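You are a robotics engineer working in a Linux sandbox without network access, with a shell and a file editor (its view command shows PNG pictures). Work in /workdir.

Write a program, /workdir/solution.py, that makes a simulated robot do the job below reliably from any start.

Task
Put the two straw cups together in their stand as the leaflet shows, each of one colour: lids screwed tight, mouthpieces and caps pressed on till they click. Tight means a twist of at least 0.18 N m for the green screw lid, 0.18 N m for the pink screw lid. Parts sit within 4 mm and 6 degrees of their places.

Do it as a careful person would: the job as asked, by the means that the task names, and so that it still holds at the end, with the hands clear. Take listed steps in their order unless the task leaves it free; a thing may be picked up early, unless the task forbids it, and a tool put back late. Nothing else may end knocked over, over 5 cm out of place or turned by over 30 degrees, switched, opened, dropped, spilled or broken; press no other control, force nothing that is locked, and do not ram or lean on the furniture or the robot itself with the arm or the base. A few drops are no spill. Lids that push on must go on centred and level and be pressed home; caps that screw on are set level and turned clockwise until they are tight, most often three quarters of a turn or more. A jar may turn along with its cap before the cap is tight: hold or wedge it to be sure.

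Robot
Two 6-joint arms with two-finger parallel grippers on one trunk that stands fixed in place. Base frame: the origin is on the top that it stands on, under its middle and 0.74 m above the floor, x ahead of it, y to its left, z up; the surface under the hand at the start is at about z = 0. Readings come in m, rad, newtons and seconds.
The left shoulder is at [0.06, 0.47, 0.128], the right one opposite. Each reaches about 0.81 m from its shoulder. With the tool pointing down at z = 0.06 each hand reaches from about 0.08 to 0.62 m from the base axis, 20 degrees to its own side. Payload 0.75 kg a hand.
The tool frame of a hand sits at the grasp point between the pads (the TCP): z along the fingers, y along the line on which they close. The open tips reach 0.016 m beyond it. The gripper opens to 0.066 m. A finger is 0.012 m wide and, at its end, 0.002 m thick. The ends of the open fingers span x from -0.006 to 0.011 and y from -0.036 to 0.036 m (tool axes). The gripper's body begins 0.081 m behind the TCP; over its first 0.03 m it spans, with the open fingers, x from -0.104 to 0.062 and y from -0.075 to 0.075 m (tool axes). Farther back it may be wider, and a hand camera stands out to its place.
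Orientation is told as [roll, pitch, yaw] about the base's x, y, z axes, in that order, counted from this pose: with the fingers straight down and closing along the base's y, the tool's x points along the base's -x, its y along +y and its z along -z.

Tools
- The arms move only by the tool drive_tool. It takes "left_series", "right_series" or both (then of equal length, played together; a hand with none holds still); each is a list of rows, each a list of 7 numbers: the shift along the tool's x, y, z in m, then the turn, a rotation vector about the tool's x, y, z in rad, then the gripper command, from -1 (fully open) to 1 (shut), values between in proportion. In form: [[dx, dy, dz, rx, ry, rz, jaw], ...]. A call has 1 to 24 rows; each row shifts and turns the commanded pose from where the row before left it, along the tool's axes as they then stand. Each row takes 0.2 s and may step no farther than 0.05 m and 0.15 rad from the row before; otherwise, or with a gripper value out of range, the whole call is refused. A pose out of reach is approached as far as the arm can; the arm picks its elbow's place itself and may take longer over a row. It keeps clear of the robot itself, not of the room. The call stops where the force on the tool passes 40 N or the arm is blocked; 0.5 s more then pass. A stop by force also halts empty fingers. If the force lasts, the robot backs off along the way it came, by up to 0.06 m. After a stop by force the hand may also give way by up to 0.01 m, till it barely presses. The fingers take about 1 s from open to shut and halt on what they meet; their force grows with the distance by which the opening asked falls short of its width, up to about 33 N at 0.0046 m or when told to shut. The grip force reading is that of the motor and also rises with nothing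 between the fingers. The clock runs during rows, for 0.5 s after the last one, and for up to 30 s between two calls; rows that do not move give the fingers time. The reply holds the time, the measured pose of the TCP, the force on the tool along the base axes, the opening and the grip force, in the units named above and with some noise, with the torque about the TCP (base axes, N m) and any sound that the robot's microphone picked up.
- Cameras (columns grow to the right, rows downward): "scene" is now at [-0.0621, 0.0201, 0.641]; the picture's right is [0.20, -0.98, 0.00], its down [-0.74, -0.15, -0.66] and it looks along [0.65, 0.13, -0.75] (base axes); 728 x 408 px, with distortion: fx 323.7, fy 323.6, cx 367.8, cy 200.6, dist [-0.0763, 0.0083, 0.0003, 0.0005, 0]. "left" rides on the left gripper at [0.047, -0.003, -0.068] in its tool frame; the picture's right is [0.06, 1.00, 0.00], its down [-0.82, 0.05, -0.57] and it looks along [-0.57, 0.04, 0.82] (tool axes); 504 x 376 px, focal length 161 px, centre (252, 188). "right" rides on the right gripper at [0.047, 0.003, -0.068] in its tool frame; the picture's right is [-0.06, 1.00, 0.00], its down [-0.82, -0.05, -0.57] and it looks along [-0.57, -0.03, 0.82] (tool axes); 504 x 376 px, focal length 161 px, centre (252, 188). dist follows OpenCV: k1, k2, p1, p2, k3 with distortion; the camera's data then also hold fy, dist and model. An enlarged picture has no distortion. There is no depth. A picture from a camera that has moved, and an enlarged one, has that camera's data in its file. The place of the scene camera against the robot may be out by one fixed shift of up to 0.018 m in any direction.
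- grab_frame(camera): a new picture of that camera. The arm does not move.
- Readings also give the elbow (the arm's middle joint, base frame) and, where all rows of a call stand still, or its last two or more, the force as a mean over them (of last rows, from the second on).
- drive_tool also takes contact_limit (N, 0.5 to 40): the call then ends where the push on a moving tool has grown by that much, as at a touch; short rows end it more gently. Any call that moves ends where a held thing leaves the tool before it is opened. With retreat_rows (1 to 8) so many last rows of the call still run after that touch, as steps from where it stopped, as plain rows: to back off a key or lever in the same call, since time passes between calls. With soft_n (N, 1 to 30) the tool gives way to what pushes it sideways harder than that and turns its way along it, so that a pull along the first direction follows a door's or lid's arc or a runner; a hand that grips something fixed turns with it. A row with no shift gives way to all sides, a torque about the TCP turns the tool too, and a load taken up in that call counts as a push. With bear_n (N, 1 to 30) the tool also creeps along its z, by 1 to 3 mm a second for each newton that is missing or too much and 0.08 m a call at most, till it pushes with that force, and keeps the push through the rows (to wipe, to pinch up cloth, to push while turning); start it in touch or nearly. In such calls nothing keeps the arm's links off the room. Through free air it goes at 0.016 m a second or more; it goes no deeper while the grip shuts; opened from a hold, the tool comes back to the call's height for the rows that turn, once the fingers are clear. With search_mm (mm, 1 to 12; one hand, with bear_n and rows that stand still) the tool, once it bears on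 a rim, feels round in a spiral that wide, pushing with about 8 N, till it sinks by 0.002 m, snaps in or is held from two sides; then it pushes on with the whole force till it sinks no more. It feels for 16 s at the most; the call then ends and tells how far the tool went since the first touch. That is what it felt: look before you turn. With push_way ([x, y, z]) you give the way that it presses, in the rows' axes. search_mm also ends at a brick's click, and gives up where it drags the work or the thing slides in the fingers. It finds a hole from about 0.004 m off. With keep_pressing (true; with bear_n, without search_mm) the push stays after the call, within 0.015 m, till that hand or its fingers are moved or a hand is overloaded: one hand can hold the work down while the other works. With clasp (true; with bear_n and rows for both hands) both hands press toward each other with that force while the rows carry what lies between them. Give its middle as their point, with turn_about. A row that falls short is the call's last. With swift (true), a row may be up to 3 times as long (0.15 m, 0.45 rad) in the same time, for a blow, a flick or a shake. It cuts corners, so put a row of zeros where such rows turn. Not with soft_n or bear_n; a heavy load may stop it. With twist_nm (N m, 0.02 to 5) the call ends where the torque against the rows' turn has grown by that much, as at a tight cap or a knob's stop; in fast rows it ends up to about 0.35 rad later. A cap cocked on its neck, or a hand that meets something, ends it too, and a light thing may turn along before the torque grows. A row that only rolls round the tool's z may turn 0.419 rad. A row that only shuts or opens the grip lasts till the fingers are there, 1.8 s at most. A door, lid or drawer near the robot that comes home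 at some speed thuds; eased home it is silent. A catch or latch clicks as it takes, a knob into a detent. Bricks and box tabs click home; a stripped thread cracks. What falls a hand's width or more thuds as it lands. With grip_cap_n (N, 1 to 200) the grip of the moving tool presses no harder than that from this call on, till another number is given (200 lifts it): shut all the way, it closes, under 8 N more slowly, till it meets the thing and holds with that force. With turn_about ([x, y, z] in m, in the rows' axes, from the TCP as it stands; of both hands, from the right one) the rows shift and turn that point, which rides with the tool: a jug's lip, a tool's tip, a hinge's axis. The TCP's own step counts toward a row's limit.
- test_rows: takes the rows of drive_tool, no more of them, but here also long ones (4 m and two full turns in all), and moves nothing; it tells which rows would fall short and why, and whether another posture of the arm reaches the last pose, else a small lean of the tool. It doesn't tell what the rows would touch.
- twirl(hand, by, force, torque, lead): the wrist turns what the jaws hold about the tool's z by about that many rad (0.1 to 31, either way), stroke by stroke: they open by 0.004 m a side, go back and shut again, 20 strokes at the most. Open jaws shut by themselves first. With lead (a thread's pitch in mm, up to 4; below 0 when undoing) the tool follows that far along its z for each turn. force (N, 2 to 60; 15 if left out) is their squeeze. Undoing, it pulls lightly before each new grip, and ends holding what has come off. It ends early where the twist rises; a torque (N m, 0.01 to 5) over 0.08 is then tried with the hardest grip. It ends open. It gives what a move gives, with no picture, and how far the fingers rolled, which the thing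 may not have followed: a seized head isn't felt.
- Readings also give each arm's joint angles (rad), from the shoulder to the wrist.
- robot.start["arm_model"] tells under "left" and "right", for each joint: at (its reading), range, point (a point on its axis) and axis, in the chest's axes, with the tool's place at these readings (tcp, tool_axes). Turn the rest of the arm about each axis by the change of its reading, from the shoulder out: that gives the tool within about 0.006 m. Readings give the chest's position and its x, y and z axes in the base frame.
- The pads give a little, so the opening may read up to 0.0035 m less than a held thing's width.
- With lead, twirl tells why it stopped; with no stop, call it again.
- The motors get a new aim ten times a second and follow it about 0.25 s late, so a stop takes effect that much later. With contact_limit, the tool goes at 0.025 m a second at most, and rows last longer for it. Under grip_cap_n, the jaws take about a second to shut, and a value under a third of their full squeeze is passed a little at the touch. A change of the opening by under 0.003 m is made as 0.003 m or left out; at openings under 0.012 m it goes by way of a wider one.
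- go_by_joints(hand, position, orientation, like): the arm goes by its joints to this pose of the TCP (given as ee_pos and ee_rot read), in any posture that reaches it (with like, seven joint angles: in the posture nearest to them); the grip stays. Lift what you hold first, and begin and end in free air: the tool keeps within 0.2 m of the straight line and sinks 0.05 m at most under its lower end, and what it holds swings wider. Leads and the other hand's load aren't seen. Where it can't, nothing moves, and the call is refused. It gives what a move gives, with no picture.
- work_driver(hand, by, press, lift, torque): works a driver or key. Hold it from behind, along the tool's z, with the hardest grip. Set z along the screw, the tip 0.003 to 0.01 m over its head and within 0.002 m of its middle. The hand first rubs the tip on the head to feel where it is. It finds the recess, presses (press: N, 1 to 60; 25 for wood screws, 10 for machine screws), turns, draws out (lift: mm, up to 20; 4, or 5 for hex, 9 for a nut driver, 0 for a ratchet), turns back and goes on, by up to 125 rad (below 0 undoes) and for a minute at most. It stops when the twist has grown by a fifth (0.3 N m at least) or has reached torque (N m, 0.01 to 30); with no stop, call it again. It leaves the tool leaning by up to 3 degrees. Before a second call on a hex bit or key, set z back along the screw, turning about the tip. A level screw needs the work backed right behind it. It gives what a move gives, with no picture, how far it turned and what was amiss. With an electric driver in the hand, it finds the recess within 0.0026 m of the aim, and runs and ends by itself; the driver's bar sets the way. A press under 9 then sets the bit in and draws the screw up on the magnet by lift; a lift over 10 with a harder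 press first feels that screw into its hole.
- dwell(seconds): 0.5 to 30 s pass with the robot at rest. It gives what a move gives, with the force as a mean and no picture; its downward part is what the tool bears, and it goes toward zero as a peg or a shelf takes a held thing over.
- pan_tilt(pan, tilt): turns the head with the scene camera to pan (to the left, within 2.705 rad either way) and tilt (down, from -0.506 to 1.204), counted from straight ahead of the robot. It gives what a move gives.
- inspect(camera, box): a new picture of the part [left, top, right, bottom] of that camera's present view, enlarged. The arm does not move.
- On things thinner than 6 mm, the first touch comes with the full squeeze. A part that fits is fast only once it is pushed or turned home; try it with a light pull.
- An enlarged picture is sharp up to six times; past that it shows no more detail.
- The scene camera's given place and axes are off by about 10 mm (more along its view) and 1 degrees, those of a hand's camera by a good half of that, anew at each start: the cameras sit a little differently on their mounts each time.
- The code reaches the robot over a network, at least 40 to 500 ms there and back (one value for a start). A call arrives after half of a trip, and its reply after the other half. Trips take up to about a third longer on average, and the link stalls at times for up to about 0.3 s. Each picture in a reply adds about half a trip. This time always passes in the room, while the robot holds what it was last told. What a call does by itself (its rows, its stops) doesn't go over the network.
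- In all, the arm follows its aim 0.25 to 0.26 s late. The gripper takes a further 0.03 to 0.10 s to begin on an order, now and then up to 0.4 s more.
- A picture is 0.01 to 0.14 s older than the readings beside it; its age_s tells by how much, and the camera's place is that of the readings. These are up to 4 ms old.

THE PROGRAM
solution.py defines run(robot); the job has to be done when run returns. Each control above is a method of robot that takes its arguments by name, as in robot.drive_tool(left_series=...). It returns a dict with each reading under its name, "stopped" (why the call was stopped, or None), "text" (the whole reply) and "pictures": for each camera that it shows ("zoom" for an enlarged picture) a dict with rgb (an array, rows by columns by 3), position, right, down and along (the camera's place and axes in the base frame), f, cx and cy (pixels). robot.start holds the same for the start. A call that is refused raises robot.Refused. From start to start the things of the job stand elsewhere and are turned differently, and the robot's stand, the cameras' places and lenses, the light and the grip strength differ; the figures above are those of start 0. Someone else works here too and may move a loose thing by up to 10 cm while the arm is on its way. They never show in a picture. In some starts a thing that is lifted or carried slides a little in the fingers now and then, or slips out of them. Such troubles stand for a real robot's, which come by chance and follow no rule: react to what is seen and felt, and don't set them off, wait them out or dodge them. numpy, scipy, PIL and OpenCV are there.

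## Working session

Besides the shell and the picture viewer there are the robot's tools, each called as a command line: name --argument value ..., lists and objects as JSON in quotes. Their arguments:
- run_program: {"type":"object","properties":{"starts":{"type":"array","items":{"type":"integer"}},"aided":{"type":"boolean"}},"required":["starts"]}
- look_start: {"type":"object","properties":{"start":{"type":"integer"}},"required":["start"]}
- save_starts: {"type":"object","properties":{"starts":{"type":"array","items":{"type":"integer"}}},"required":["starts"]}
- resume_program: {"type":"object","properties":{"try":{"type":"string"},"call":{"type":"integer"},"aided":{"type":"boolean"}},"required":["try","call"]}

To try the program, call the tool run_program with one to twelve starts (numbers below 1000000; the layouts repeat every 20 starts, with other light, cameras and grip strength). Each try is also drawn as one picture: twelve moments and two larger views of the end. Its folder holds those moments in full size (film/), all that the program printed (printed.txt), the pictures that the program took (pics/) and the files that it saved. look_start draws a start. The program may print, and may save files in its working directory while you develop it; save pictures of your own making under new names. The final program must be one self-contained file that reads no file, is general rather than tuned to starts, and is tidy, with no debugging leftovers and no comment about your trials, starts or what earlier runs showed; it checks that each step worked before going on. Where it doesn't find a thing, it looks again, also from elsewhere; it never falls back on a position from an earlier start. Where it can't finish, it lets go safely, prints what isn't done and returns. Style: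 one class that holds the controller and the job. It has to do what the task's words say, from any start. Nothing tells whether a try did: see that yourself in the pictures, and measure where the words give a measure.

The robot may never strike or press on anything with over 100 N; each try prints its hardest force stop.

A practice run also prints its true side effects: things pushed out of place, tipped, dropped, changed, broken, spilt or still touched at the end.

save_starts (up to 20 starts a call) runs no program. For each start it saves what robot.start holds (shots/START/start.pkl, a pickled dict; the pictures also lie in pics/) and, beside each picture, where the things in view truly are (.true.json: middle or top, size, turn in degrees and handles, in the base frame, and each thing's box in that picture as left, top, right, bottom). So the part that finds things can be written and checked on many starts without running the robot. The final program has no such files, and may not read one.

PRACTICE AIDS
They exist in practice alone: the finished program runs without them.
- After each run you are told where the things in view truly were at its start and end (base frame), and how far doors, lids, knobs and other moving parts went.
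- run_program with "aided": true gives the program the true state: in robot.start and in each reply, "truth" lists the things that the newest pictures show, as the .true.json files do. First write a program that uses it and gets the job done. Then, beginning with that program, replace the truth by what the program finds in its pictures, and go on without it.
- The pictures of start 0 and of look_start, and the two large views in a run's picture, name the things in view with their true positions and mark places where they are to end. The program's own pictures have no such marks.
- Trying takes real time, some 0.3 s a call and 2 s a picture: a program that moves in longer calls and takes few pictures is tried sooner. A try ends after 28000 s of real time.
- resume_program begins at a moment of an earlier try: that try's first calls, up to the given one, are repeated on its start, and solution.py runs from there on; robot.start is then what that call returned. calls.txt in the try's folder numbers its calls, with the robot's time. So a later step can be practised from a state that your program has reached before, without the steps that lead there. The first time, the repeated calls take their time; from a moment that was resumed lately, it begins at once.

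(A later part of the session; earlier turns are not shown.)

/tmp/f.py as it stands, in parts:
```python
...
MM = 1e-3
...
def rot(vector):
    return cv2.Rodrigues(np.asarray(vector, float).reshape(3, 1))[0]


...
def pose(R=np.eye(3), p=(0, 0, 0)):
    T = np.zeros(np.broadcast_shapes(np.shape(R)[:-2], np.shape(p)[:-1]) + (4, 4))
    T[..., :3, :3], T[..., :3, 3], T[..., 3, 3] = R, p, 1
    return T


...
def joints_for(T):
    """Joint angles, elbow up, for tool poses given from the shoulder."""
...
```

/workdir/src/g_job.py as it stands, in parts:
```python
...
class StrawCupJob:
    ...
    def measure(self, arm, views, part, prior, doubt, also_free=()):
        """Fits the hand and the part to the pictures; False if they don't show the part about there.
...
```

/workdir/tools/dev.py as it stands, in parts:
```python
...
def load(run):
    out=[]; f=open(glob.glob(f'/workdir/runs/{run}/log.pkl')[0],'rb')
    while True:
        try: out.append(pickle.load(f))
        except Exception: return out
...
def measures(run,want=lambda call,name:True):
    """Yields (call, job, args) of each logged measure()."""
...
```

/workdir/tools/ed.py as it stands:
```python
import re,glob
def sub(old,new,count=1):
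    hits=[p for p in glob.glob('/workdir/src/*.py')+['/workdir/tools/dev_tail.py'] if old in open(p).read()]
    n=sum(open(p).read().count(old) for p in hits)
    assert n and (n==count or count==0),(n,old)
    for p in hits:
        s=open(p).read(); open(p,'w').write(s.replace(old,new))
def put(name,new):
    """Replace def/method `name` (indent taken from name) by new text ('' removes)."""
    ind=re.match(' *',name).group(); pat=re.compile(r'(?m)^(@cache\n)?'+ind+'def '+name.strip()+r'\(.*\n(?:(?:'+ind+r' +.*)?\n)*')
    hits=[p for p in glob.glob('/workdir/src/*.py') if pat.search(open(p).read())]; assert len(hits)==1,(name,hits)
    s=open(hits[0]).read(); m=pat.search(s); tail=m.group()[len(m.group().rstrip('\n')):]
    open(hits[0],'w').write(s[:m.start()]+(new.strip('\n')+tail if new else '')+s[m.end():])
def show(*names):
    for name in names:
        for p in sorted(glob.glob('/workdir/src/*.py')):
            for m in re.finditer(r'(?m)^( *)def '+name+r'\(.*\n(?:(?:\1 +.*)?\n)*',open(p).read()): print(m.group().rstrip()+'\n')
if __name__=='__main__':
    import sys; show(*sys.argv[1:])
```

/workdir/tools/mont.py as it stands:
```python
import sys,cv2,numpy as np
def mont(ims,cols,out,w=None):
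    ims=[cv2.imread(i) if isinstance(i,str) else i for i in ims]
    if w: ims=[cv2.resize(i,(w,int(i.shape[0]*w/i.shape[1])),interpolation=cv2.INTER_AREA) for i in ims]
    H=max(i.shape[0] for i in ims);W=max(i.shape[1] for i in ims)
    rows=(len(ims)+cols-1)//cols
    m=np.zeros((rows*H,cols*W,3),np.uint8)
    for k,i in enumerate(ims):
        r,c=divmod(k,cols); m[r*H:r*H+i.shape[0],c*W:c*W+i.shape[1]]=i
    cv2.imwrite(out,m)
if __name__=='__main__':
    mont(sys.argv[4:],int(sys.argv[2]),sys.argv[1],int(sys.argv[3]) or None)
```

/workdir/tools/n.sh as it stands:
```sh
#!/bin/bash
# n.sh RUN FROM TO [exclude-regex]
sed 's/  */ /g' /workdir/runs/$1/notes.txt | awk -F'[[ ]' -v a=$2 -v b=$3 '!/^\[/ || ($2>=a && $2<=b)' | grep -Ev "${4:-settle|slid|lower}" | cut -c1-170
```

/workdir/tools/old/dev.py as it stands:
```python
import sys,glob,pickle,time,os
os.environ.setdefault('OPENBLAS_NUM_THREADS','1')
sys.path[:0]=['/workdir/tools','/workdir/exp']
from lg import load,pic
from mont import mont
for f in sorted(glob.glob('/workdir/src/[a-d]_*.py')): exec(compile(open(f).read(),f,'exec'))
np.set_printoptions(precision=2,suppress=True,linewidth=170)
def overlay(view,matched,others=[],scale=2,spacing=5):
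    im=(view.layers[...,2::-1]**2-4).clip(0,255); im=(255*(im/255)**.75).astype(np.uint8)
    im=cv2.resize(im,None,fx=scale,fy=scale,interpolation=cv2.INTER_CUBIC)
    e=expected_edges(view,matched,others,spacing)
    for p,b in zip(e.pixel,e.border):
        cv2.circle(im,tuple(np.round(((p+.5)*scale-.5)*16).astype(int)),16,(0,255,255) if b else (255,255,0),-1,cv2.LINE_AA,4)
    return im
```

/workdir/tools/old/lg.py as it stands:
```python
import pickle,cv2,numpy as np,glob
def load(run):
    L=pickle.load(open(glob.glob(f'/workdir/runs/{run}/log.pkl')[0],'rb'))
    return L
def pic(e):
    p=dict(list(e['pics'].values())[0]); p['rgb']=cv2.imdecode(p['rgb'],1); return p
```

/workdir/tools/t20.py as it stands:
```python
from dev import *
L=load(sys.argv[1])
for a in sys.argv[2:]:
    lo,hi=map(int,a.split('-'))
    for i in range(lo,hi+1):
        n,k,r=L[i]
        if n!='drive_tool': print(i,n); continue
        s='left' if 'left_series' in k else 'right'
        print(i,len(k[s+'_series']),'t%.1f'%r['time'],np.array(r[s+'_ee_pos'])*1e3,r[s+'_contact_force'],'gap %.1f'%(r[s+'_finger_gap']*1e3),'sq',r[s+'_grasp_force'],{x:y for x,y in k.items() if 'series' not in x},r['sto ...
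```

run_program --starts '[500,501,502,503,504,505,506,507,508,509]' --aided true

```text
start 500: the program ran to its end; ended at 1383 s after 895 calls; force stops 0; side effects: none; picture: runs/055_start500/film.png
truly, at the start (base frame, m): green cup middle [0.324, 0.402, 0.055], turned 107.0 degrees; green handle ring middle [0.45, 0.418, 0.016], turned -69.0 degrees; green valve straw middle [0.193, 0.188, 0.021], turned -86.0 degrees; pink cup middle [0.184, 0.047, 0.055], turned 169.0 degrees; pink handle ring middle [0.388, -0.235, 0.039], turned -90.0 degrees; pink valve straw middle [0.455, -0.158, 0.021], turned -55.0 degrees; green screw lid middle [0.101, 0.323, 0.014], turned -161.0 degrees; green mouthpiece middle [0.189, -0.052, 0.017], turned -89.0 degrees; green dust cap middle [0.265, 0.249, 0.031], turned 163.0 degrees; pink screw lid middle [0.225, -0.24, 0.023], turned -90.0 degrees; pink mouthpiece middle [0.285, -0.15, 0.017], turned -94.0 degrees; pink dust cap middle [0.205, -0.087, 0.031], turned 131.0 degrees; white cup stand middle [0.31, 0.05, 0.024], turned -90.0 degrees; straw cup board middle [0.31, 0.05, 0.044], turned -90.0 degrees; straw cup leaflet middle [0.59, 0.072, 0.133], turned -93.0 degrees
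truly, at the end (base frame, m): green cup middle [0.309, 0.117, 0.065], turned 65.0 degrees; green handle ring middle [0.311, 0.117, 0.074], turned 89.0 degrees; pink cup middle [0.31, -0.019, 0.065], turned 157.0 degrees; pink handle ring middle [0.308, -0.019, 0.074], turned -90.0 degrees; green screw lid middle [0.309, 0.117, 0.111], turned 62.0 degrees; green dust cap middle [0.309, 0.117, 0.145], turned 19.0 degrees; pink screw lid middle [0.31, -0.019, 0.111], turned 11.0 degrees; pink dust cap middle [0.31, -0.019, 0.145], turned -107.0 degrees; yellow t-shirt middle [0.286, 0.668, 0.032], its own corners (two of the hem, then the upper outer ends) [[0.29, 0.589, 0.001], [0.282, 0.661, 0.001], [0.384, 0.717, 0.001], [0.209, 0.613, 0.001]], the middle of its top edge [0.309, 0.752, 0.005], 21% lying open

start 501: the program ran to its end; ended at 1207 s after 924 calls; force stops 0; side effects: none; picture: runs/055_start501/film.png
truly, at the start (base frame, m): green cup middle [0.116, 0.27, 0.046], turned 154.0 degrees; green handle ring middle [0.298, 0.379, 0.033], turned 167.0 degrees; green valve straw middle [0.273, 0.29, 0.027], turned -33.0 degrees; pink cup middle [0.211, 0.153, 0.055], turned -170.0 degrees; pink handle ring middle [0.388, -0.235, 0.039], turned -90.0 degrees; pink valve straw middle [0.488, -0.218, 0.057], turned 110.0 degrees; green screw lid middle [0.187, 0.035, 0.023], turned -75.0 degrees; green mouthpiece middle [0.211, 0.222, 0.017], turned -75.0 degrees; green dust cap middle [0.499, 0.395, 0.022], turned -19.0 degrees; pink screw lid middle [0.225, -0.24, 0.023], turned -90.0 degrees; pink mouthpiece middle [0.235, -0.07, 0.017], turned -59.0 degrees; pink dust cap middle [0.145, -0.091, 0.022], turned -18.0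 degrees; white cup stand middle [0.31, 0.05, 0.024], turned -90.0 degrees; straw cup board middle [0.31, 0.05, 0.044], turned -90.0 degrees; straw cup leaflet middle [0.59, 0.079, 0.133], turned -89.0 degrees
truly, at the end (base frame, m): green cup middle [0.309, 0.118, 0.065], turned 169.0 degrees; green handle ring middle [0.31, 0.118, 0.074], turned 90.0 degrees; pink cup middle [0.309, -0.018, 0.065], turned -170.0 degrees; pink handle ring middle [0.309, -0.018, 0.074], turned -91.0 degrees; green screw lid middle [0.309, 0.118, 0.111], turned 121.0 degrees; green dust cap middle [0.309, 0.118, 0.145], turned -44.0 degrees; pink screw lid middle [0.309, -0.018, 0.111], turned 6.0 degrees; pink dust cap middle [0.309, -0.018, 0.145], turned -93.0 degrees; yellow t-shirt middle [0.286, 0.668, 0.032], its own corners (two of the hem, then the upper outer ends) [[0.29, 0.589, 0.001], [0.282, 0.661, 0.001], [0.384, 0.717, 0.001], [0.209, 0.613, 0.001]], the middle of its top edge [0.309, 0.752, 0.005], 21% lying open

start 502: the program ran to its end; ended at 1393 s after 916 calls; force stops 0; side effects: none; picture: runs/055_start502/film.png
truly, at the start (base frame, m): green cup middle [0.102, 0.156, 0.028], turned -104.0 degrees; green handle ring middle [0.445, 0.428, 0.016], turned 113.0 degrees; green valve straw middle [0.232, 0.294, 0.027], turned -158.0 degrees; pink cup middle [0.413, -0.018, 0.055], turned -100.0 degrees; pink handle ring middle [0.388, -0.235, 0.039], turned -90.0 degrees; pink valve straw middle [0.419, -0.101, 0.027], turned 40.0 degrees; green screw lid middle [0.053, 0.219, 0.014], turned -81.0 degrees; green mouthpiece middle [0.233, 0.032, 0.017], turned 14.0 degrees; green dust cap middle [0.183, 0.171, 0.031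], turned -114.0 degrees; pink screw lid middle [0.225, -0.24, 0.023], turned -90.0 degrees; pink mouthpiece middle [0.272, 0.227, 0.017], turned -11.0 degrees; pink dust cap middle [0.132, -0.076, 0.022], turned 9.0 degrees; white cup stand middle [0.31, 0.05, 0.024], turned -90.0 degrees; straw cup board middle [0.31, 0.05, 0.044], turned -90.0 degrees; straw cup leaflet middle [0.592, 0.063, 0.133], turned -89.0 degrees
truly, at the end (base frame, m): green cup middle [0.31, 0.118, 0.065], turned 76.0 degrees; green handle ring middle [0.31, 0.118, 0.074], turned -90.0 degrees; pink cup middle [0.309, -0.018, 0.065], turned -87.0 degrees; pink handle ring middle [0.308, -0.017, 0.074], turned -91.0 degrees; green screw lid middle [0.31, 0.118, 0.111], turned 132.0 degrees; green dust cap middle [0.31, 0.118, 0.145], turned 87.0 degrees; pink screw lid middle [0.309, -0.018, 0.111], turned 3.0 degrees; pink dust cap middle [0.309, -0.018, 0.145], turned -46.0 degrees; yellow t-shirt middle [0.286, 0.668, 0.032], its own corners (two of the hem, then the upper outer ends) [[0.29, 0.589, 0.001], [0.282, 0.661, 0.001], [0.384, 0.717, 0.001], [0.209, 0.613, 0.001]], the middle of its top edge [0.309, 0.752, 0.005], 21% lying open

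start 503: the program ran to its end; ended at 1069 s after 911 calls; force stops 0; side effects: none; picture: runs/055_start503/film.png
truly, at the start (base frame, m): green cup middle [0.306, 0.327, 0.055], turned -19.0 degrees; green handle ring middle [0.405, 0.464, 0.022], turned 86.0 degrees; green valve straw middle [0.24, -0.028, 0.021], turned 110.0 degrees; pink cup middle [0.1, -0.014, 0.046], turned -154.0 degrees; pink handle ring middle [0.438, -0.185, 0.039], turned -90.0 degrees; pink valve straw middle [0.458, 0.025, 0.027], turned 118.0 degrees; green screw lid middle [0.24, 0.155, 0.023], turned -169.0 degrees; green mouthpiece middle [0.515, 0.128, 0.008], turned 5.0 degrees; green dust cap middle [0.468, 0.235, 0.031], turned 24.0 degrees; pink screw lid middle [0.275, -0.19, 0.023], turned -90.0 degrees; pink mouthpiece middle [0.196, 0.236, 0.008], turned 143.0 degrees; pink dust cap middle [0.344, -0.405, 0.022], turned -78.0 degrees; white cup stand middle [0.36, 0.1, 0.024], turned -90.0 degrees; straw cup board middle [0.36, 0.1, 0.044], turned -90.0 degrees; straw cup leaflet middle [0.635, 0.1, 0.133], turned -90.0 degrees
truly, at the end (base frame, m): green cup middle [0.362, 0.168, 0.065], turned -30.0 degrees; green handle ring middle [0.363, 0.168, 0.074], turned 90.0 degrees; pink cup middle [0.359, 0.033, 0.065], turned -124.0 degrees; pink handle ring middle [0.359, 0.033, 0.074], turned -89.0 degrees; green screw lid middle [0.362, 0.168, 0.111], turned 39.0 degrees; green dust cap middle [0.362, 0.168, 0.145], turned 69.0 degrees; pink screw lid middle [0.359, 0.033, 0.111], turned 95.0 degrees; pink dust cap middle [0.359, 0.033, 0.145], turned -79.0 degrees; yellow t-shirt middle [0.336, 0.718, 0.032], its own corners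 (two of the hem, then the upper outer ends) [[0.34, 0.639, 0.001], [0.332, 0.711, 0.001], [0.434, 0.767, 0.001], [0.259, 0.663, 0.001]], the middle of its top edge [0.359, 0.802, 0.005], 21% lying open
Setback: the green screw lid has slipped out.

start 504: the program ran to its end; ended at 1272 s after 915 calls; force stops 0; side effects: none; picture: runs/055_start504/film.png
truly, at the start (base frame, m): green cup middle [0.127, 0.084, 0.046], turned 166.0 degrees; green handle ring middle [0.394, 0.352, 0.028], turned -120.0 degrees; green valve straw middle [0.475, 0.228, 0.024], turned -75.0 degrees; pink cup middle [0.463, -0.036, 0.055], turned 121.0 degrees; pink handle ring middle [0.438, -0.285, 0.039], turned -90.0 degrees; pink valve straw middle [0.162, -0.205, 0.057], turned 94.0 degrees; green screw lid middle [0.275, 0.29, 0.023], turned -90.0 degrees; green mouthpiece middle [0.476, -0.125, 0.017], turned -65.0 degrees; green dust cap middle [0.526, 0.323, 0.025], turned -36.0 degrees; pink screw lid middle [0.275, -0.29, 0.023], turned -90.0 degrees; pink mouthpiece middle [0.26, 0.028, 0.017], turned -2.0 degrees; pink dust cap middle [0.224, -0.025, 0.031], turned -68.0 degrees; white cup stand middle [0.36, 0.0, 0.024], turned -90.0 degrees; straw cup board middle [0.36, 0.0, 0.044], turned -90.0 degrees; straw cup leaflet middle [0.637, 0.003, 0.133], turned -90.0 degrees
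truly, at the end (base frame, m): green cup middle [0.359, 0.069, 0.065], turned -166.0 degrees; green handle ring middle [0.359, 0.069, 0.074], turned -90.0 degrees; pink cup middle [0.358, -0.068, 0.065], turned 125.0 degrees; pink handle ring middle [0.358, -0.068, 0.074], turned -90.0 degrees; green screw lid middle [0.359, 0.069, 0.111], turned 73.0 degrees; green dust cap middle [0.359, 0.069, 0.145], turned 73.0 degrees; pink screw lid middle [0.358, -0.068, 0.111], turned 94.0 degrees; pink dust cap middle [0.358, -0.068, 0.145], turned -57.0 degrees; yellow t-shirt middle [0.335, 0.618, 0.032], its own corners (two of the hem, then the upper outer ends) [[0.34, 0.539, 0.001], [0.332, 0.611, 0.001], [0.434, 0.667, 0.001], [0.259, 0.563, 0.001]], the middle of its top edge [0.358, 0.702, 0.005], 21% lying open

start 505: the program ran to its end; ended at 1447 s after 923 calls; force stops 0; side effects: none; picture: runs/055_start505/film.png
truly, at the start (base frame, m): green cup middle [0.256, 0.002, 0.055], turned 38.0 degrees; green handle ring middle [0.459, 0.324, 0.028], turned 4.0 degrees; green valve straw middle [0.195, 0.217, 0.057], turned 178.0 degrees; pink cup middle [0.479, 0.003, 0.055], turned -170.0 degrees; pink handle ring middle [0.438, -0.185, 0.039], turned -90.0 degrees; pink valve straw middle [0.215, 0.114, 0.057], turned -175.0 degrees; green screw lid middle [0.09, 0.262, 0.014], turned 139.0 degrees; green mouthpiece middle [0.461, 0.164, 0.017], turned 122.0 degrees; green dust cap middle [0.302, 0.329, 0.031], turned 26.0 degrees; pink screw lid middle [0.275, -0.19, 0.023], turned -90.0 degrees; pink mouthpiece middle [0.179, -0.064, 0.008], turned -88.0 degrees; pink dust cap middle [0.325, -0.118, 0.031], turned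 -76.0 degrees; white cup stand middle [0.36, 0.1, 0.024], turned -90.0 degrees; straw cup board middle [0.36, 0.1, 0.044], turned -90.0 degrees; straw cup leaflet middle [0.637, 0.11, 0.133], turned -92.0 degrees
truly, at the end (base frame, m): green cup middle [0.359, 0.169, 0.065], turned 66.0 degrees; green handle ring middle [0.358, 0.169, 0.074], turned -90.0 degrees; pink cup middle [0.359, 0.033, 0.065], turned -165.0 degrees; pink handle ring middle [0.36, 0.033, 0.074], turned -90.0 degrees; green screw lid middle [0.359, 0.169, 0.111], turned -12.0 degrees; green dust cap middle [0.359, 0.169, 0.145], turned 69.0 degrees; pink screw lid middle [0.359, 0.033, 0.111], turned 94.0 degrees; pink dust cap middle [0.359, 0.033, 0.145], turned -136.0 degrees; yellow t-shirt middle [0.335, 0.718, 0.032], its own corners (two of the hem, then the upper outer ends) [[0.34, 0.639, 0.001], [0.332, 0.711, 0.001], [0.434, 0.767, 0.001], [0.258, 0.663, 0.001]], the middle of its top edge [0.358, 0.802, 0.005], 21% lying open

start 506: the program ran to its end; ended at 1426 s after 921 calls; force stops 0; side effects: none; picture: runs/055_start506/film.png
truly, at the start (base frame, m): green cup middle [0.259, 0.003, 0.055], turned -22.0 degrees; green handle ring middle [0.451, 0.439, 0.019], turned -171.0 degrees; green valve straw middle [0.265, 0.376, 0.027], turned 8.0 degrees; pink cup middle [0.25, -0.095, 0.055], turned -135.0 degrees; pink handle ring middle [0.438, -0.185, 0.039], turned -90.0 degrees; pink valve straw middle [0.498, 0.006, 0.021], turned 24.0 degrees; green screw lid middle [0.1, 0.269, 0.014], turned 164.0 degrees; green mouthpiece middle [0.484, 0.234, 0.017], turned 40.0 degrees; green dust cap middle [0.366, 0.27, 0.031], turned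 113.0 degrees; pink screw lid middle [0.275, -0.19, 0.023], turned -90.0 degrees; pink mouthpiece middle [0.458, 0.05, 0.017], turned -40.0 degrees; pink dust cap middle [0.423, -0.337, 0.022], turned 143.0 degrees; white cup stand middle [0.36, 0.1, 0.024], turned -90.0 degrees; straw cup board middle [0.36, 0.1, 0.044], turned -90.0 degrees; straw cup leaflet middle [0.635, 0.1, 0.133], turned -90.0 degrees
truly, at the end (base frame, m): green cup middle [0.356, 0.169, 0.065], turned 1.0 degrees; green handle ring middle [0.358, 0.169, 0.074], turned 90.0 degrees; pink cup middle [0.357, 0.034, 0.065], turned -139.0 degrees; pink handle ring middle [0.356, 0.034, 0.074], turned -89.0 degrees; green screw lid middle [0.356, 0.169, 0.111], turned 14.0 degrees; green dust cap middle [0.356, 0.169, 0.145], turned 74.0 degrees; pink screw lid middle [0.357, 0.034, 0.111], turned 97.0 degrees; pink dust cap middle [0.357, 0.034, 0.145], turned 11.0 degrees; yellow t-shirt middle [0.335, 0.718, 0.032], its own corners (two of the hem, then the upper outer ends) [[0.34, 0.639, 0.001], [0.332, 0.711, 0.001], [0.434, 0.767, 0.001], [0.258, 0.663, 0.001]], the middle of its top edge [0.358, 0.802, 0.005], 21% lying open

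start 507: the program ran to its end; ended at 1044 s after 906 calls; force stops 0; side effects: none; picture: runs/055_start507/film.png
truly, at the start (base frame, m): green cup middle [0.461, 0.121, 0.055], turned -112.0 degrees; green handle ring middle [0.403, 0.243, 0.033], turned -16.0 degrees; green valve straw middle [0.186, 0.091, 0.057], turned 85.0 degrees; pink cup middle [0.227, -0.291, 0.055], turned -124.0 degrees; pink handle ring middle [0.438, -0.385, 0.039], turned -90.0 degrees; pink valve straw middle [0.464, -0.207, 0.025], turned -107.0 degrees; green screw lid middle [0.28, 0.113, 0.023], turned -124.0 degrees; green mouthpiece middle [0.452, -0.144, 0.017], turned 95.0 degrees; green dust cap middle [0.246, 0.007, 0.031], turned 167.0 degrees; pink screw lid middle [0.275, -0.39, 0.023], turned -90.0 degrees; pink mouthpiece middle [0.53, -0.273, 0.008], turned -150.0 degrees; pink dust cap middle [0.477, -0.066, 0.031], turned 132.0 degrees; white cup stand middle [0.36, -0.1, 0.024], turned -90.0 degrees; straw cup board middle [0.36, -0.1, 0.044], turned -90.0 degrees; straw cup leaflet middle [0.642, -0.082, 0.133], turned -91.0 degrees
truly, at the end (base frame, m): green cup middle [0.359, -0.031, 0.065], turned -112.0 degrees; green handle ring middle [0.359, -0.031, 0.074], turned -92.0 degrees; pink cup middle [0.36, -0.168, 0.065], turned -133.0 degrees; pink handle ring middle [0.36, -0.168, 0.074], turned -90.0 degrees; green screw lid middle [0.359, -0.031, 0.111], turned 64.0 degrees; green dust cap middle [0.359, -0.031, 0.145], turned 81.0 degrees; pink screw lid middle [0.36, -0.168, 0.111], turned 105.0 degrees; pink dust cap middle [0.36, -0.168, 0.145], turned -7.0 degrees; yellow t-shirt middle [0.335, 0.518, 0.032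], its own corners (two of the hem, then the upper outer ends) [[0.34, 0.439, 0.001], [0.332, 0.511, 0.001], [0.434, 0.567, 0.001], [0.259, 0.463, 0.001]], the middle of its top edge [0.358, 0.602, 0.005], 21% lying open

start 508: the program ran to its end; ended at 1078 s after 885 calls; force stops 0; side effects: none; picture: runs/055_start508/film.png
truly, at the start (base frame, m): green cup middle [0.105, 0.144, 0.046], turned -148.0 degrees; green handle ring middle [0.446, 0.407, 0.024], turned -65.0 degrees; green valve straw middle [0.363, 0.434, 0.021], turned 6.0 degrees; pink cup middle [0.079, -0.113, 0.028], turned 87.0 degrees; pink handle ring middle [0.388, -0.235, 0.039], turned -90.0 degrees; pink valve straw middle [0.485, -0.253, 0.057], turned -62.0 degrees; green screw lid middle [0.287, 0.243, 0.023], turned 23.0 degrees; green mouthpiece middle [0.313, -0.128, 0.017], turned 143.0 degrees; green dust cap middle [0.427, 0.051, 0.031], turned 156.0 degrees; pink screw lid middle [0.225, -0.24, 0.023], turned -90.0 degrees; pink mouthpiece middle [0.205, -0.18, 0.017], turned 73.0 degrees; pink dust cap middle [0.404, -0.06, 0.031], turned 119.0 degrees; white cup stand middle [0.31, 0.05, 0.024], turned -90.0 degrees; straw cup board middle [0.31, 0.05, 0.044], turned -90.0 degrees; straw cup leaflet middle [0.59, 0.061, 0.133], turned -91.0 degrees
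truly, at the end (base frame, m): green cup middle [0.31, 0.119, 0.065], turned -128.0 degrees; green handle ring middle [0.31, 0.119, 0.074], turned -91.0 degrees; pink cup middle [0.309, -0.019, 0.065], turned -19.0 degrees; pink handle ring middle [0.308, -0.019, 0.074], turned -90.0 degrees; green screw lid middle [0.31, 0.119, 0.111], turned -175.0 degrees; green dust cap middle [0.31, 0.119, 0.145], turned 19.0 degrees; pink screw lid middle [0.309, -0.019, 0.111], turned 7.0 degrees; pink mouthpiece middle [0.308, -0.019, 0.146], turned -62.0 degrees; pink dust cap middle [0.309, -0.019, 0.145], turned -68.0 degrees; yellow t-shirt middle [0.285, 0.668, 0.032], its own corners (two of the hem, then the upper outer ends) [[0.29, 0.589, 0.001], [0.282, 0.661, 0.001], [0.384, 0.717, 0.001], [0.209, 0.613, 0.001]], the middle of its top edge [0.308, 0.752, 0.005], 21% lying open

start 509: the program ran to its end; ended at 445 s after 421 calls; force stops 0; side effects: cups pink straw is still touched; picture: runs/055_start509/film.png
truly, at the start (base frame, m): green cup middle [0.267, 0.104, 0.055], turned 98.0 degrees; green handle ring middle [0.546, 0.335, 0.018], turned -38.0 degrees; green valve straw middle [0.465, -0.099, 0.027], turned 139.0 degrees; pink cup middle [0.143, -0.047, 0.028], turned -93.0 degrees; pink handle ring middle [0.438, -0.285, 0.039], turned -90.0 degrees; pink valve straw middle [0.338, -0.177, 0.027], turned -159.0 degrees; green screw lid middle [0.25, 0.248, 0.023], turned -68.0 degrees; green mouthpiece middle [0.201, -0.197, 0.008], turned 136.0 degrees; green dust cap middle [0.348, 0.183, 0.031], turned -108.0 degrees; pink screw lid middle [0.275, -0.29, 0.023], turned -90.0 degrees; pink mouthpiece middle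 [0.525, -0.18, 0.008], turned -147.0 degrees; pink dust cap middle [0.263, -0.388, 0.022], turned -179.0 degrees; white cup stand middle [0.36, 0.0, 0.024], turned -90.0 degrees; straw cup board middle [0.36, 0.0, 0.044], turned -90.0 degrees; straw cup leaflet middle [0.635, 0.0, 0.133], turned -90.0 degrees
truly, at the end (base frame, m): green cup middle [0.36, 0.068, 0.065], turned 100.0 degrees; green handle ring middle [0.361, 0.068, 0.074], turned -90.0 degrees; green valve straw middle [0.361, 0.068, 0.088], turned 30.0 degrees; pink cup middle [0.359, -0.068, 0.065], turned -177.0 degrees; pink handle ring middle [0.358, -0.067, 0.074], turned -90.0 degrees; pink valve straw middle [0.202, -0.337, 0.417], turned 161.0 degrees; green screw lid middle [0.25, 0.248, 0.023], turned -68.0 degrees; green mouthpiece middle [0.201, -0.197, 0.008], turned 136.0 degrees; green dust cap middle [0.348, 0.183, 0.031], turned -108.0 degrees; pink screw lid middle [0.275, -0.29, 0.023], turned -90.0 degrees; pink mouthpiece middle [0.525, -0.18, 0.008], turned -147.0 degrees; pink dust cap middle [0.263, -0.388, 0.022], turned -179.0 degrees; yellow t-shirt middle [0.336, 0.618, 0.032], its own corners (two of the hem, then the upper outer ends) [[0.34, 0.539, 0.001], [0.332, 0.611, 0.001], [0.434, 0.667, 0.001], [0.259, 0.563, 0.001]], the middle of its top edge [0.359, 0.702, 0.005], 21% lying open
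Setback: the pink valve straw has turned in the fingers.
Setback: the right arm refused: row 1 steps farther than a row can; nothing moved.
Setback: the right arm refused: row 1 steps farther than a row can; nothing moved.
Setback: the right arm refused: row 1 steps farther than a row can; nothing moved.
Setback: the right arm refused: row 1 steps farther than a row can; nothing moved.
Setback: the right arm refused: row 1 steps farther than a row can; nothing moved.
Setback: the right arm refused: row 1 steps farther than a row can; nothing moved.
Setback: the right arm refused: row 1 steps farther than a row can; nothing moved.
Setback: the right arm refused: row 1 steps farther than a row can; nothing moved.
Setback: the right arm refused: row 1 steps farther than a row can; nothing moved.
Setback: the right arm refused: row 1 steps farther than a row can; nothing moved.
Setback: the right arm refused: row 1 steps farther than a row can; nothing moved.
Setback: the right arm refused: row 1 steps farther than a row can; nothing moved.
Setback: the right arm refused: row 1 steps farther than a row can; nothing moved.
Setback: the right arm refused: row 1 steps farther than a row can; nothing moved.
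Setback: the right arm refused: row 1 steps farther than a row can; nothing moved.
Setback: the right arm refused: row 1 steps farther than a row can; nothing moved.
Setback: the right arm refused: row 1 steps farther than a row can; nothing moved.
Setback: the right arm refused: row 1 steps farther than a row can; nothing moved.
Setback: the right arm refused: row 1 steps farther than a row can; nothing moved.
Setback: the right arm refused: row 1 steps farther than a row can; nothing moved.
Setback: the right arm refused: row 1 steps farther than a row can; nothing moved.
Setback: the right arm refused: row 1 steps farther than a row can; nothing moved.
Setback: the right arm refused: row 1 steps farther than a row can; nothing moved.
Not done: the pink valve straw (the right arm refused: row 1 steps farther than a row can; nothing moved).
Not done: the green screw lid (the right arm refused: row 1 steps farther than a row can; nothing moved).
Not done: the pink screw lid (not begun).
Not done: the green mouthpiece (not begun).
Not done: the pink mouthpiece (not begun).
Not done: the green dust cap (not begun).
Not done: the pink dust cap (not begun).
```

```bash
cd /workdir; tools/n.sh 055_start509 300 345 'settle|lower' | cut -c1-200 | head -40; cd tools; c=$(grep -n -m1 'refused' ../runs/055_start509/notes.txt | sed 's/.*\[\([0-9]*\) .*/\1/'); python3 t20.py 055_start509 $((c-16))-$c | cut -c1-200; python3 - <<EOF
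from dev import *
L=load('055_start509')
for i in range($c-12,$c+1): print(i,L[i][0],L[i][2].get('right_joint angles'))
EOF
python3 ed.py links joints_for joint_room
```

```text
[304 o74] measure [0.23 0.23 0.08 0.08 0.02 0.06] green valve straw 1.00 13 0.93 72 
[304 o74] off green valve straw [ 0.3 -0. 0.47] 0.82 11.16 mate [ 1.37 68.16 19.31] 0.13
[307 o74] slid [ 0.56 0.66 2.3 -0.14 -0.29 0.04]
[309 o76] measure [ 0.35 0.3 0.07 0.1 0.12 -0.01] green valve straw 1.00 55 0.98 84 
[309 o76] off green valve straw [ 0.34 0.37 -0.33] 0.17 0.00 mate [ 1.32 68.19 19.3 ] 0.17
[309 o76] checkpoint 396.60
[309 o76] checkpoint 396.60
[315 o76] stand [-0.11 -0.09 -0. -0. -0. 0.04]
[315 o77] plan pink valve straw right 0.51 0.00 0.28 0.23 tilt 46.80 40.00 10.00 23.00 0
[318 o79] measure [-0.46 0.39 0.03 0.03 -0.04 -0.06] pink valve straw 1.00 70 0.71 17 
[318 o79] pick moved [ 0.3 -0.02 -0.79 -0.31 -0.04 -0.16] 16.12 15.01
[319 o79] slid [-2.55 1.14 1.3 0.32 0.23 0.17]
[320 o79] slid [-0.71 0.26 -0.14 0.36 0.24 0.02]
[322 o79] gripped 7.50 10.00 15.40
[323 o79] slid [-0.5 1.31 4.72 0.45 0.06 -0.17]
[325 o81] measure [-0.45 0.45 -0.29 0.14 -0.39 0.02] pink valve straw 1.00 62 0.80 20 
[325 o81] in hand [-1.39 -0.32 2.24 -4.45 1.13 -4.9 ] 13.03
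[329 o83] measure [-2.05 0.41 -0.44 0.19 -0.02 0.08] pink valve straw 1.00 35 1.00 31 
[329 o83] off pink valve straw [-164.22 -270.26 325.4 ] 18.33 12.88 mate [ -1.87 -68. 19.49] 0.06
[329 o83] TROUBLE the pink valve straw has turned in the fingers
[329 o83] checkpoint 424.40
[331 o85] measure [-1.35 0.29 0.55 0.12 -0.04 0.22] pink valve straw 1.00 46 0.95 20 
[331 o85] in hand [ -1.56 0.29 2.06 -9.82 0.78 -11.3 ] 12.64
[331 o85] TROUBLE the right arm refused: row 1 steps farther than a row can; nothing moved
[331 o85] checkpoint 424.40
[333 o87] measure [-0.94 0.16 0.54 0.15 0.01 0.22] pink valve straw 0.98 46 0.95 22 
[333 o87] in hand [ -1.38 0.62 1.79 -14.02 0.75 -16.21] 12.73
[333 o87] TROUBLE the right arm refused: row 1 steps farther than a row can; nothing moved
[333 o87] put down pink valve straw [ 312.82 -139. 43.58]
[333 o87] checkpoint 424.40
[335 o89] measure [-1.06 -0.14 0.71 0.17 -0.04 0.22] pink valve straw 0.98 45 0.95 21 
[335 o89] in hand [ -1.41 0.89 2.01 -18.04 0.85 -20.84] 12.36
[335 o89] TROUBLE the right arm refused: row 1 steps farther than a row can; nothing moved
[335 o89] put down pink valve straw [ 312.82 -139. 43.58]
[335 o89] checkpoint 424.40
[337 o91] measure [-0.89 0.12 0.81 0.18 -0.01 0.22] pink valve straw 0.98 46 0.95 20 
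[337 o91] in hand [ -1.19 1.19 1.47 -22.27 0.78 -25.82] 13.00
[337 o91] TROUBLE the right arm refused: row 1 steps farther than a row can; nothing moved
[337 o91] put down pink valve straw [ 312.82 -139. 43.58]
[337 o91] checkpoint 424.40
315 inspect
316 20 t409.7 [ 283.8 -114.    80. ] [-0.3, 0.6, 1.9] gap 23.1 sq 0.0 {} None None
317 inspect
318 grab_frame
319 6 t412.0 [ 305.9 -125.8   56.6] [0.0, 1.7, 2.2] gap 23.1 sq 0.1 {} None None
320 5 t413.6 [ 313.9 -129.8   47.8] [-0.2, 0.5, 2.0] gap 23.1 sq 0.1 {} None None
321 2 t414.6 [ 316.3 -131.1   45.6] [0.3, 1.4, 2.4] gap 23.1 sq 0.1 {} None None
322 3 t416.8 [ 316.4 -131.3   44.2] [-0.4, 3.4, 0.9] gap 7.5 sq 15.4 {'grip_cap_n': 12} None None
323 7 t418.8 [ 316.7 -132.9   89.6] [0.3, 1.0, -3.8] gap 7.1 sq 15.7 {} None None
324 inspect
325 inspect
326 15 t423.2 [ 211.6 -332.7  442.4] [0.4, 0.6, -3.1] gap 7.1 sq 15.2 {} None None
327 15 t424.4 [ 187.9 -347.9  461.5] [1.3, 0.3, -3.6] gap 7.1 sq 15.5 {} None None
328 inspect
329 inspect
330 inspect
331 inspect
319 drive_tool [1.306, 0.464, 0.0, 1.754, -0.871, 1.288, 0.07]
320 drive_tool [1.285, 0.475, 0.0, 1.772, -0.888, 1.255, 0.08]
321 drive_tool [1.278, 0.478, 0.0, 1.775, -0.894, 1.248, 0.082]
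322 drive_tool [1.276, 0.478, 0.0, 1.778, -0.894, 1.241, 0.084]
323 drive_tool [1.276, 0.391, 0.0, 1.747, -0.869, 1.321, -0.017]
324 inspect None
325 inspect None
326 drive_tool [0.67, -0.833, 0.0, 1.707, 0.068, 1.37, -0.29]
327 drive_tool [0.339, -0.915, 0.0, 1.698, 0.379, 1.426, -0.494]
328 inspect None
329 inspect None
330 inspect None
331 inspect None
def links(q):
    """Poses of the upper arm, the forearm and the tool, from the shoulder."""
    waist = about(EZ, q[..., 0])
    upper = waist @ about(EY, q[..., 1] + ELBOW_OFFSET)
    fore = waist @ about(EY, q[..., 1] + q[..., 2]) @ about(EZ, q[..., 3])
    tool = fore @ about(EY, q[..., 4]) @ about(EZ, q[..., 5])
    elbow = upper[..., 2] * UPPER_ARM
    return pose(upper), pose(fore, elbow), pose(tool, elbow + fore[..., 2] * FOREARM + tool[..., 2] * HAND)

def joints_for(T):
    """Joint angles, elbow up, for tool poses given from the shoulder."""
    wrist = T[..., :3, 3] - T[..., :3, 2] * HAND
    cosine = (norm(wrist) ** 2 - UPPER_ARM ** 2 - FOREARM ** 2) / (2 * UPPER_ARM * FOREARM)
    bend = np.arccos(np.clip(cosine, -1, 1))
    waist = np.arctan2(wrist[..., 1], wrist[..., 0])
    lean = (np.arctan2(norm(wrist[..., :2]), wrist[..., 2])
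            - np.arctan2(FOREARM * np.sin(bend), UPPER_ARM + FOREARM * np.cos(bend)))
    M = (about(EZ, waist) @ about(EY, lean + bend)).swapaxes(-1, -2) @ T[..., :3, :3]
    return np.stack([waist, lean - ELBOW_OFFSET, bend + ELBOW_OFFSET, np.arctan2(M[..., 1, 2], M[..., 0, 2]),
                     np.arccos(np.clip(M[..., 2, 2], -1, 1)), np.arctan2(M[..., 2, 1], -M[..., 2, 0])], -1)

def joint_room(q):
    return np.minimum(q - JOINT_LOW, JOINT_HIGH - q).min(-1)
```

```bash
cd /workdir/tools; python3 - <<EOF
from dev import *
import dev
dev.note=lambda *a:None
L=load('055_start509')
for i in (326,327): r=L[i][2]; print({k:v for k,v in r.items() if k not in ('pictures','truth','text') and 'left' not in k and 'chest' not in k}); print(r['text'][:700].split('left_ee')[0]); print('...',r['text'][-300:])
for call,j,args in measures('055_start509',lambda c,n:c==325):
    j.measure(*args); arm=args[0]; break
T=arm.order
for c in (326,327):
    for r in L[c][1]['right_series']:
        T=T@pose(rot(r[3:6]),r[:3]); print(c,(T[:3,3]+arm.shoulder)/MM,joints_for(T))
EOF
sed -n 325,329p ../runs/055_start509/calls.txt | cut -c1-300
```

```text
{'stopped': None, 'time': 423.2, 'right_ee_pos': [0.2116, -0.3327, 0.4424], 'right_ee_rot': [-0.271, -0.871, 1.105], 'right_contact_force': [0.4, 0.6, -3.1], 'right_torque': [0.09, -0.12, -0.04], 'right_finger_gap': 0.0071, 'right_grasp_force': 15.2, 'right_joint angles': [0.67, -0.833, 0.0, 1.707, 0.068, 1.37, -0.29], 'right_elbow': [-0.0832, -0.5831, 0.3741], "right joints allow a turn about the tool's z of": [3.316, -2.793], 'head pan, tilt': [0.051, 1.0]}
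time: 423.2

... ght_joint angles: [0.67, -0.833, 0.0, 1.707, 0.068, 1.37, -0.29]
right_elbow: [-0.0832, -0.5831, 0.3741]
right joints allow a turn about the tool's z of: [3.316, -2.793]
chest position: [0.0001, 0.0, 0.1278]
chest axes: [[1.0, 0.0, 0.0], [0.0, 1.0, 0.0], [0.0, 0.0, 1.0]]
head pan, tilt: [0.051, 1.0]
{'stopped': None, 'time': 424.4, 'right_ee_pos': [0.1879, -0.3479, 0.4615], 'right_ee_rot': [-0.262, -0.97, 1.105], 'right_contact_force': [1.3, 0.3, -3.6], 'right_torque': [0.02, -0.06, -0.07], 'right_finger_gap': 0.0071, 'right_grasp_force': 15.5, 'right_joint angles': [0.339, -0.915, 0.0, 1.698, 0.379, 1.426, -0.494], 'right_elbow': [-0.1302, -0.5369, 0.3579], 'right hand out of reach, approached as far as the arm can': "row 1 (row 1: the arm can't take that pose from this posture; short by 0.003 m and 0.0 rad)", "right joints allow a turn about the tool's z of": [3.665, -2.618], 'head pan, tilt': [0.051, 1.0]}
time: 424.4

... the arm can: row 1 (row 1: the arm can't take that pose from this posture; short by 0.003 m and 0.0 rad)
right joints allow a turn about the tool's z of: [3.665, -2.618]
chest position: [0.0001, 0.0, 0.1278]
chest axes: [[1.0, 0.0, 0.0], [0.0, 1.0, 0.0], [0.0, 0.0, 1.0]]
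head pan, tilt: [0.051, 1.0]
326 [ 316.56 -131.83   93.55] [ 1.28  0.38  1.74 -0.87  1.32 -0.02]
326 [ 316.6  -131.84  107.72] [ 1.28  0.36  1.73 -0.86  1.35 -0.05]
326 [ 319.12 -138.28  135.28] [ 1.26  0.29  1.71 -0.82  1.38 -0.09]
326 [ 322.09 -149.78  161.47] [ 1.22  0.21  1.71 -0.76  1.38 -0.1 ]
326 [ 323.55 -162.22  187.96] [ 1.18  0.12  1.7  -0.69  1.37 -0.11]
326 [ 323.21 -175.95  214.77] [ 1.14  0.03  1.7  -0.63  1.37 -0.12]
326 [ 320.96 -190.59  241.84] [ 1.09 -0.06  1.7  -0.56  1.37 -0.13]
326 [ 316.59 -206.1   269.11] [ 1.05 -0.15  1.7  -0.49  1.37 -0.15]
326 [ 309.87 -222.44  296.5 ] [ 1.01 -0.25  1.7  -0.42  1.37 -0.16]
326 [ 300.54 -239.56  323.86] [ 0.97 -0.34  1.7  -0.35  1.37 -0.17]
326 [ 288.32 -257.37  351.  ] [ 0.92 -0.44  1.7  -0.28  1.37 -0.18]
326 [ 273.18 -275.46  377.23] [ 0.88 -0.54  1.69 -0.21  1.37 -0.2 ]
326 [ 255.34 -293.32  401.86] [ 0.83 -0.63  1.69 -0.13  1.37 -0.21]
326 [ 234.83 -310.75  424.66] [ 0.79 -0.73  1.69 -0.07  1.37 -0.22]
326 [ 211.74 -327.53  445.39] [ 0.75 -0.82  1.69  0.    1.37 -0.23]
327 [ 186.2  -343.43  463.83] [ 0.71 -0.91  1.69  0.07  1.37 -0.24]
327 [ 200.73 -321.57  461.73] [ 0.71 -0.84  1.67  0.11  1.34 -0.28]
327 [ 220.59 -292.78  454.98] [ 0.72 -0.74  1.65  0.14  1.3  -0.32]
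327 [ 240.28 -264.9   445.28] [ 0.73 -0.64  1.63  0.17  1.27 -0.35]
327 [ 259.01 -237.48  432.77] [ 0.74 -0.55  1.61  0.2   1.23 -0.39]
327 [ 276.65 -210.72  417.58] [ 0.75 -0.46  1.59  0.23  1.2  -0.43]
327 [ 293.12 -184.78  399.88] [ 0.76 -0.37  1.57  0.26  1.16 -0.46]
327 [ 308.32 -159.81  379.82] [ 0.77 -0.28  1.55  0.28  1.13 -0.5 ]
327 [ 322.19 -135.97  357.57] [ 0.78 -0.19  1.53  0.31  1.09 -0.53]
327 [ 334.68 -113.38  333.29] [ 0.78 -0.1   1.52  0.34  1.06 -0.57]
327 [345.75 -92.17 307.17] [ 0.79 -0.02  1.5   0.37  1.03 -0.6 ]
327 [355.38 -72.43 279.39] [ 0.8   0.06  1.48  0.39  1.   -0.64]
327 [356.39 -68.57 245.98] [ 0.8   0.09  1.56  0.42  0.92 -0.68]
327 [356.   -69.13 231.89] [ 0.8   0.09  1.6   0.44  0.88 -0.71]
327 [356.   -69.13 231.89] [ 0.8   0.09  1.6   0.44  0.88 -0.71]
325 419.0 s inspect
326 423.2 s drive_tool
327 424.4 s drive_tool
328 424.5 s inspect
329 424.6 s inspect
```

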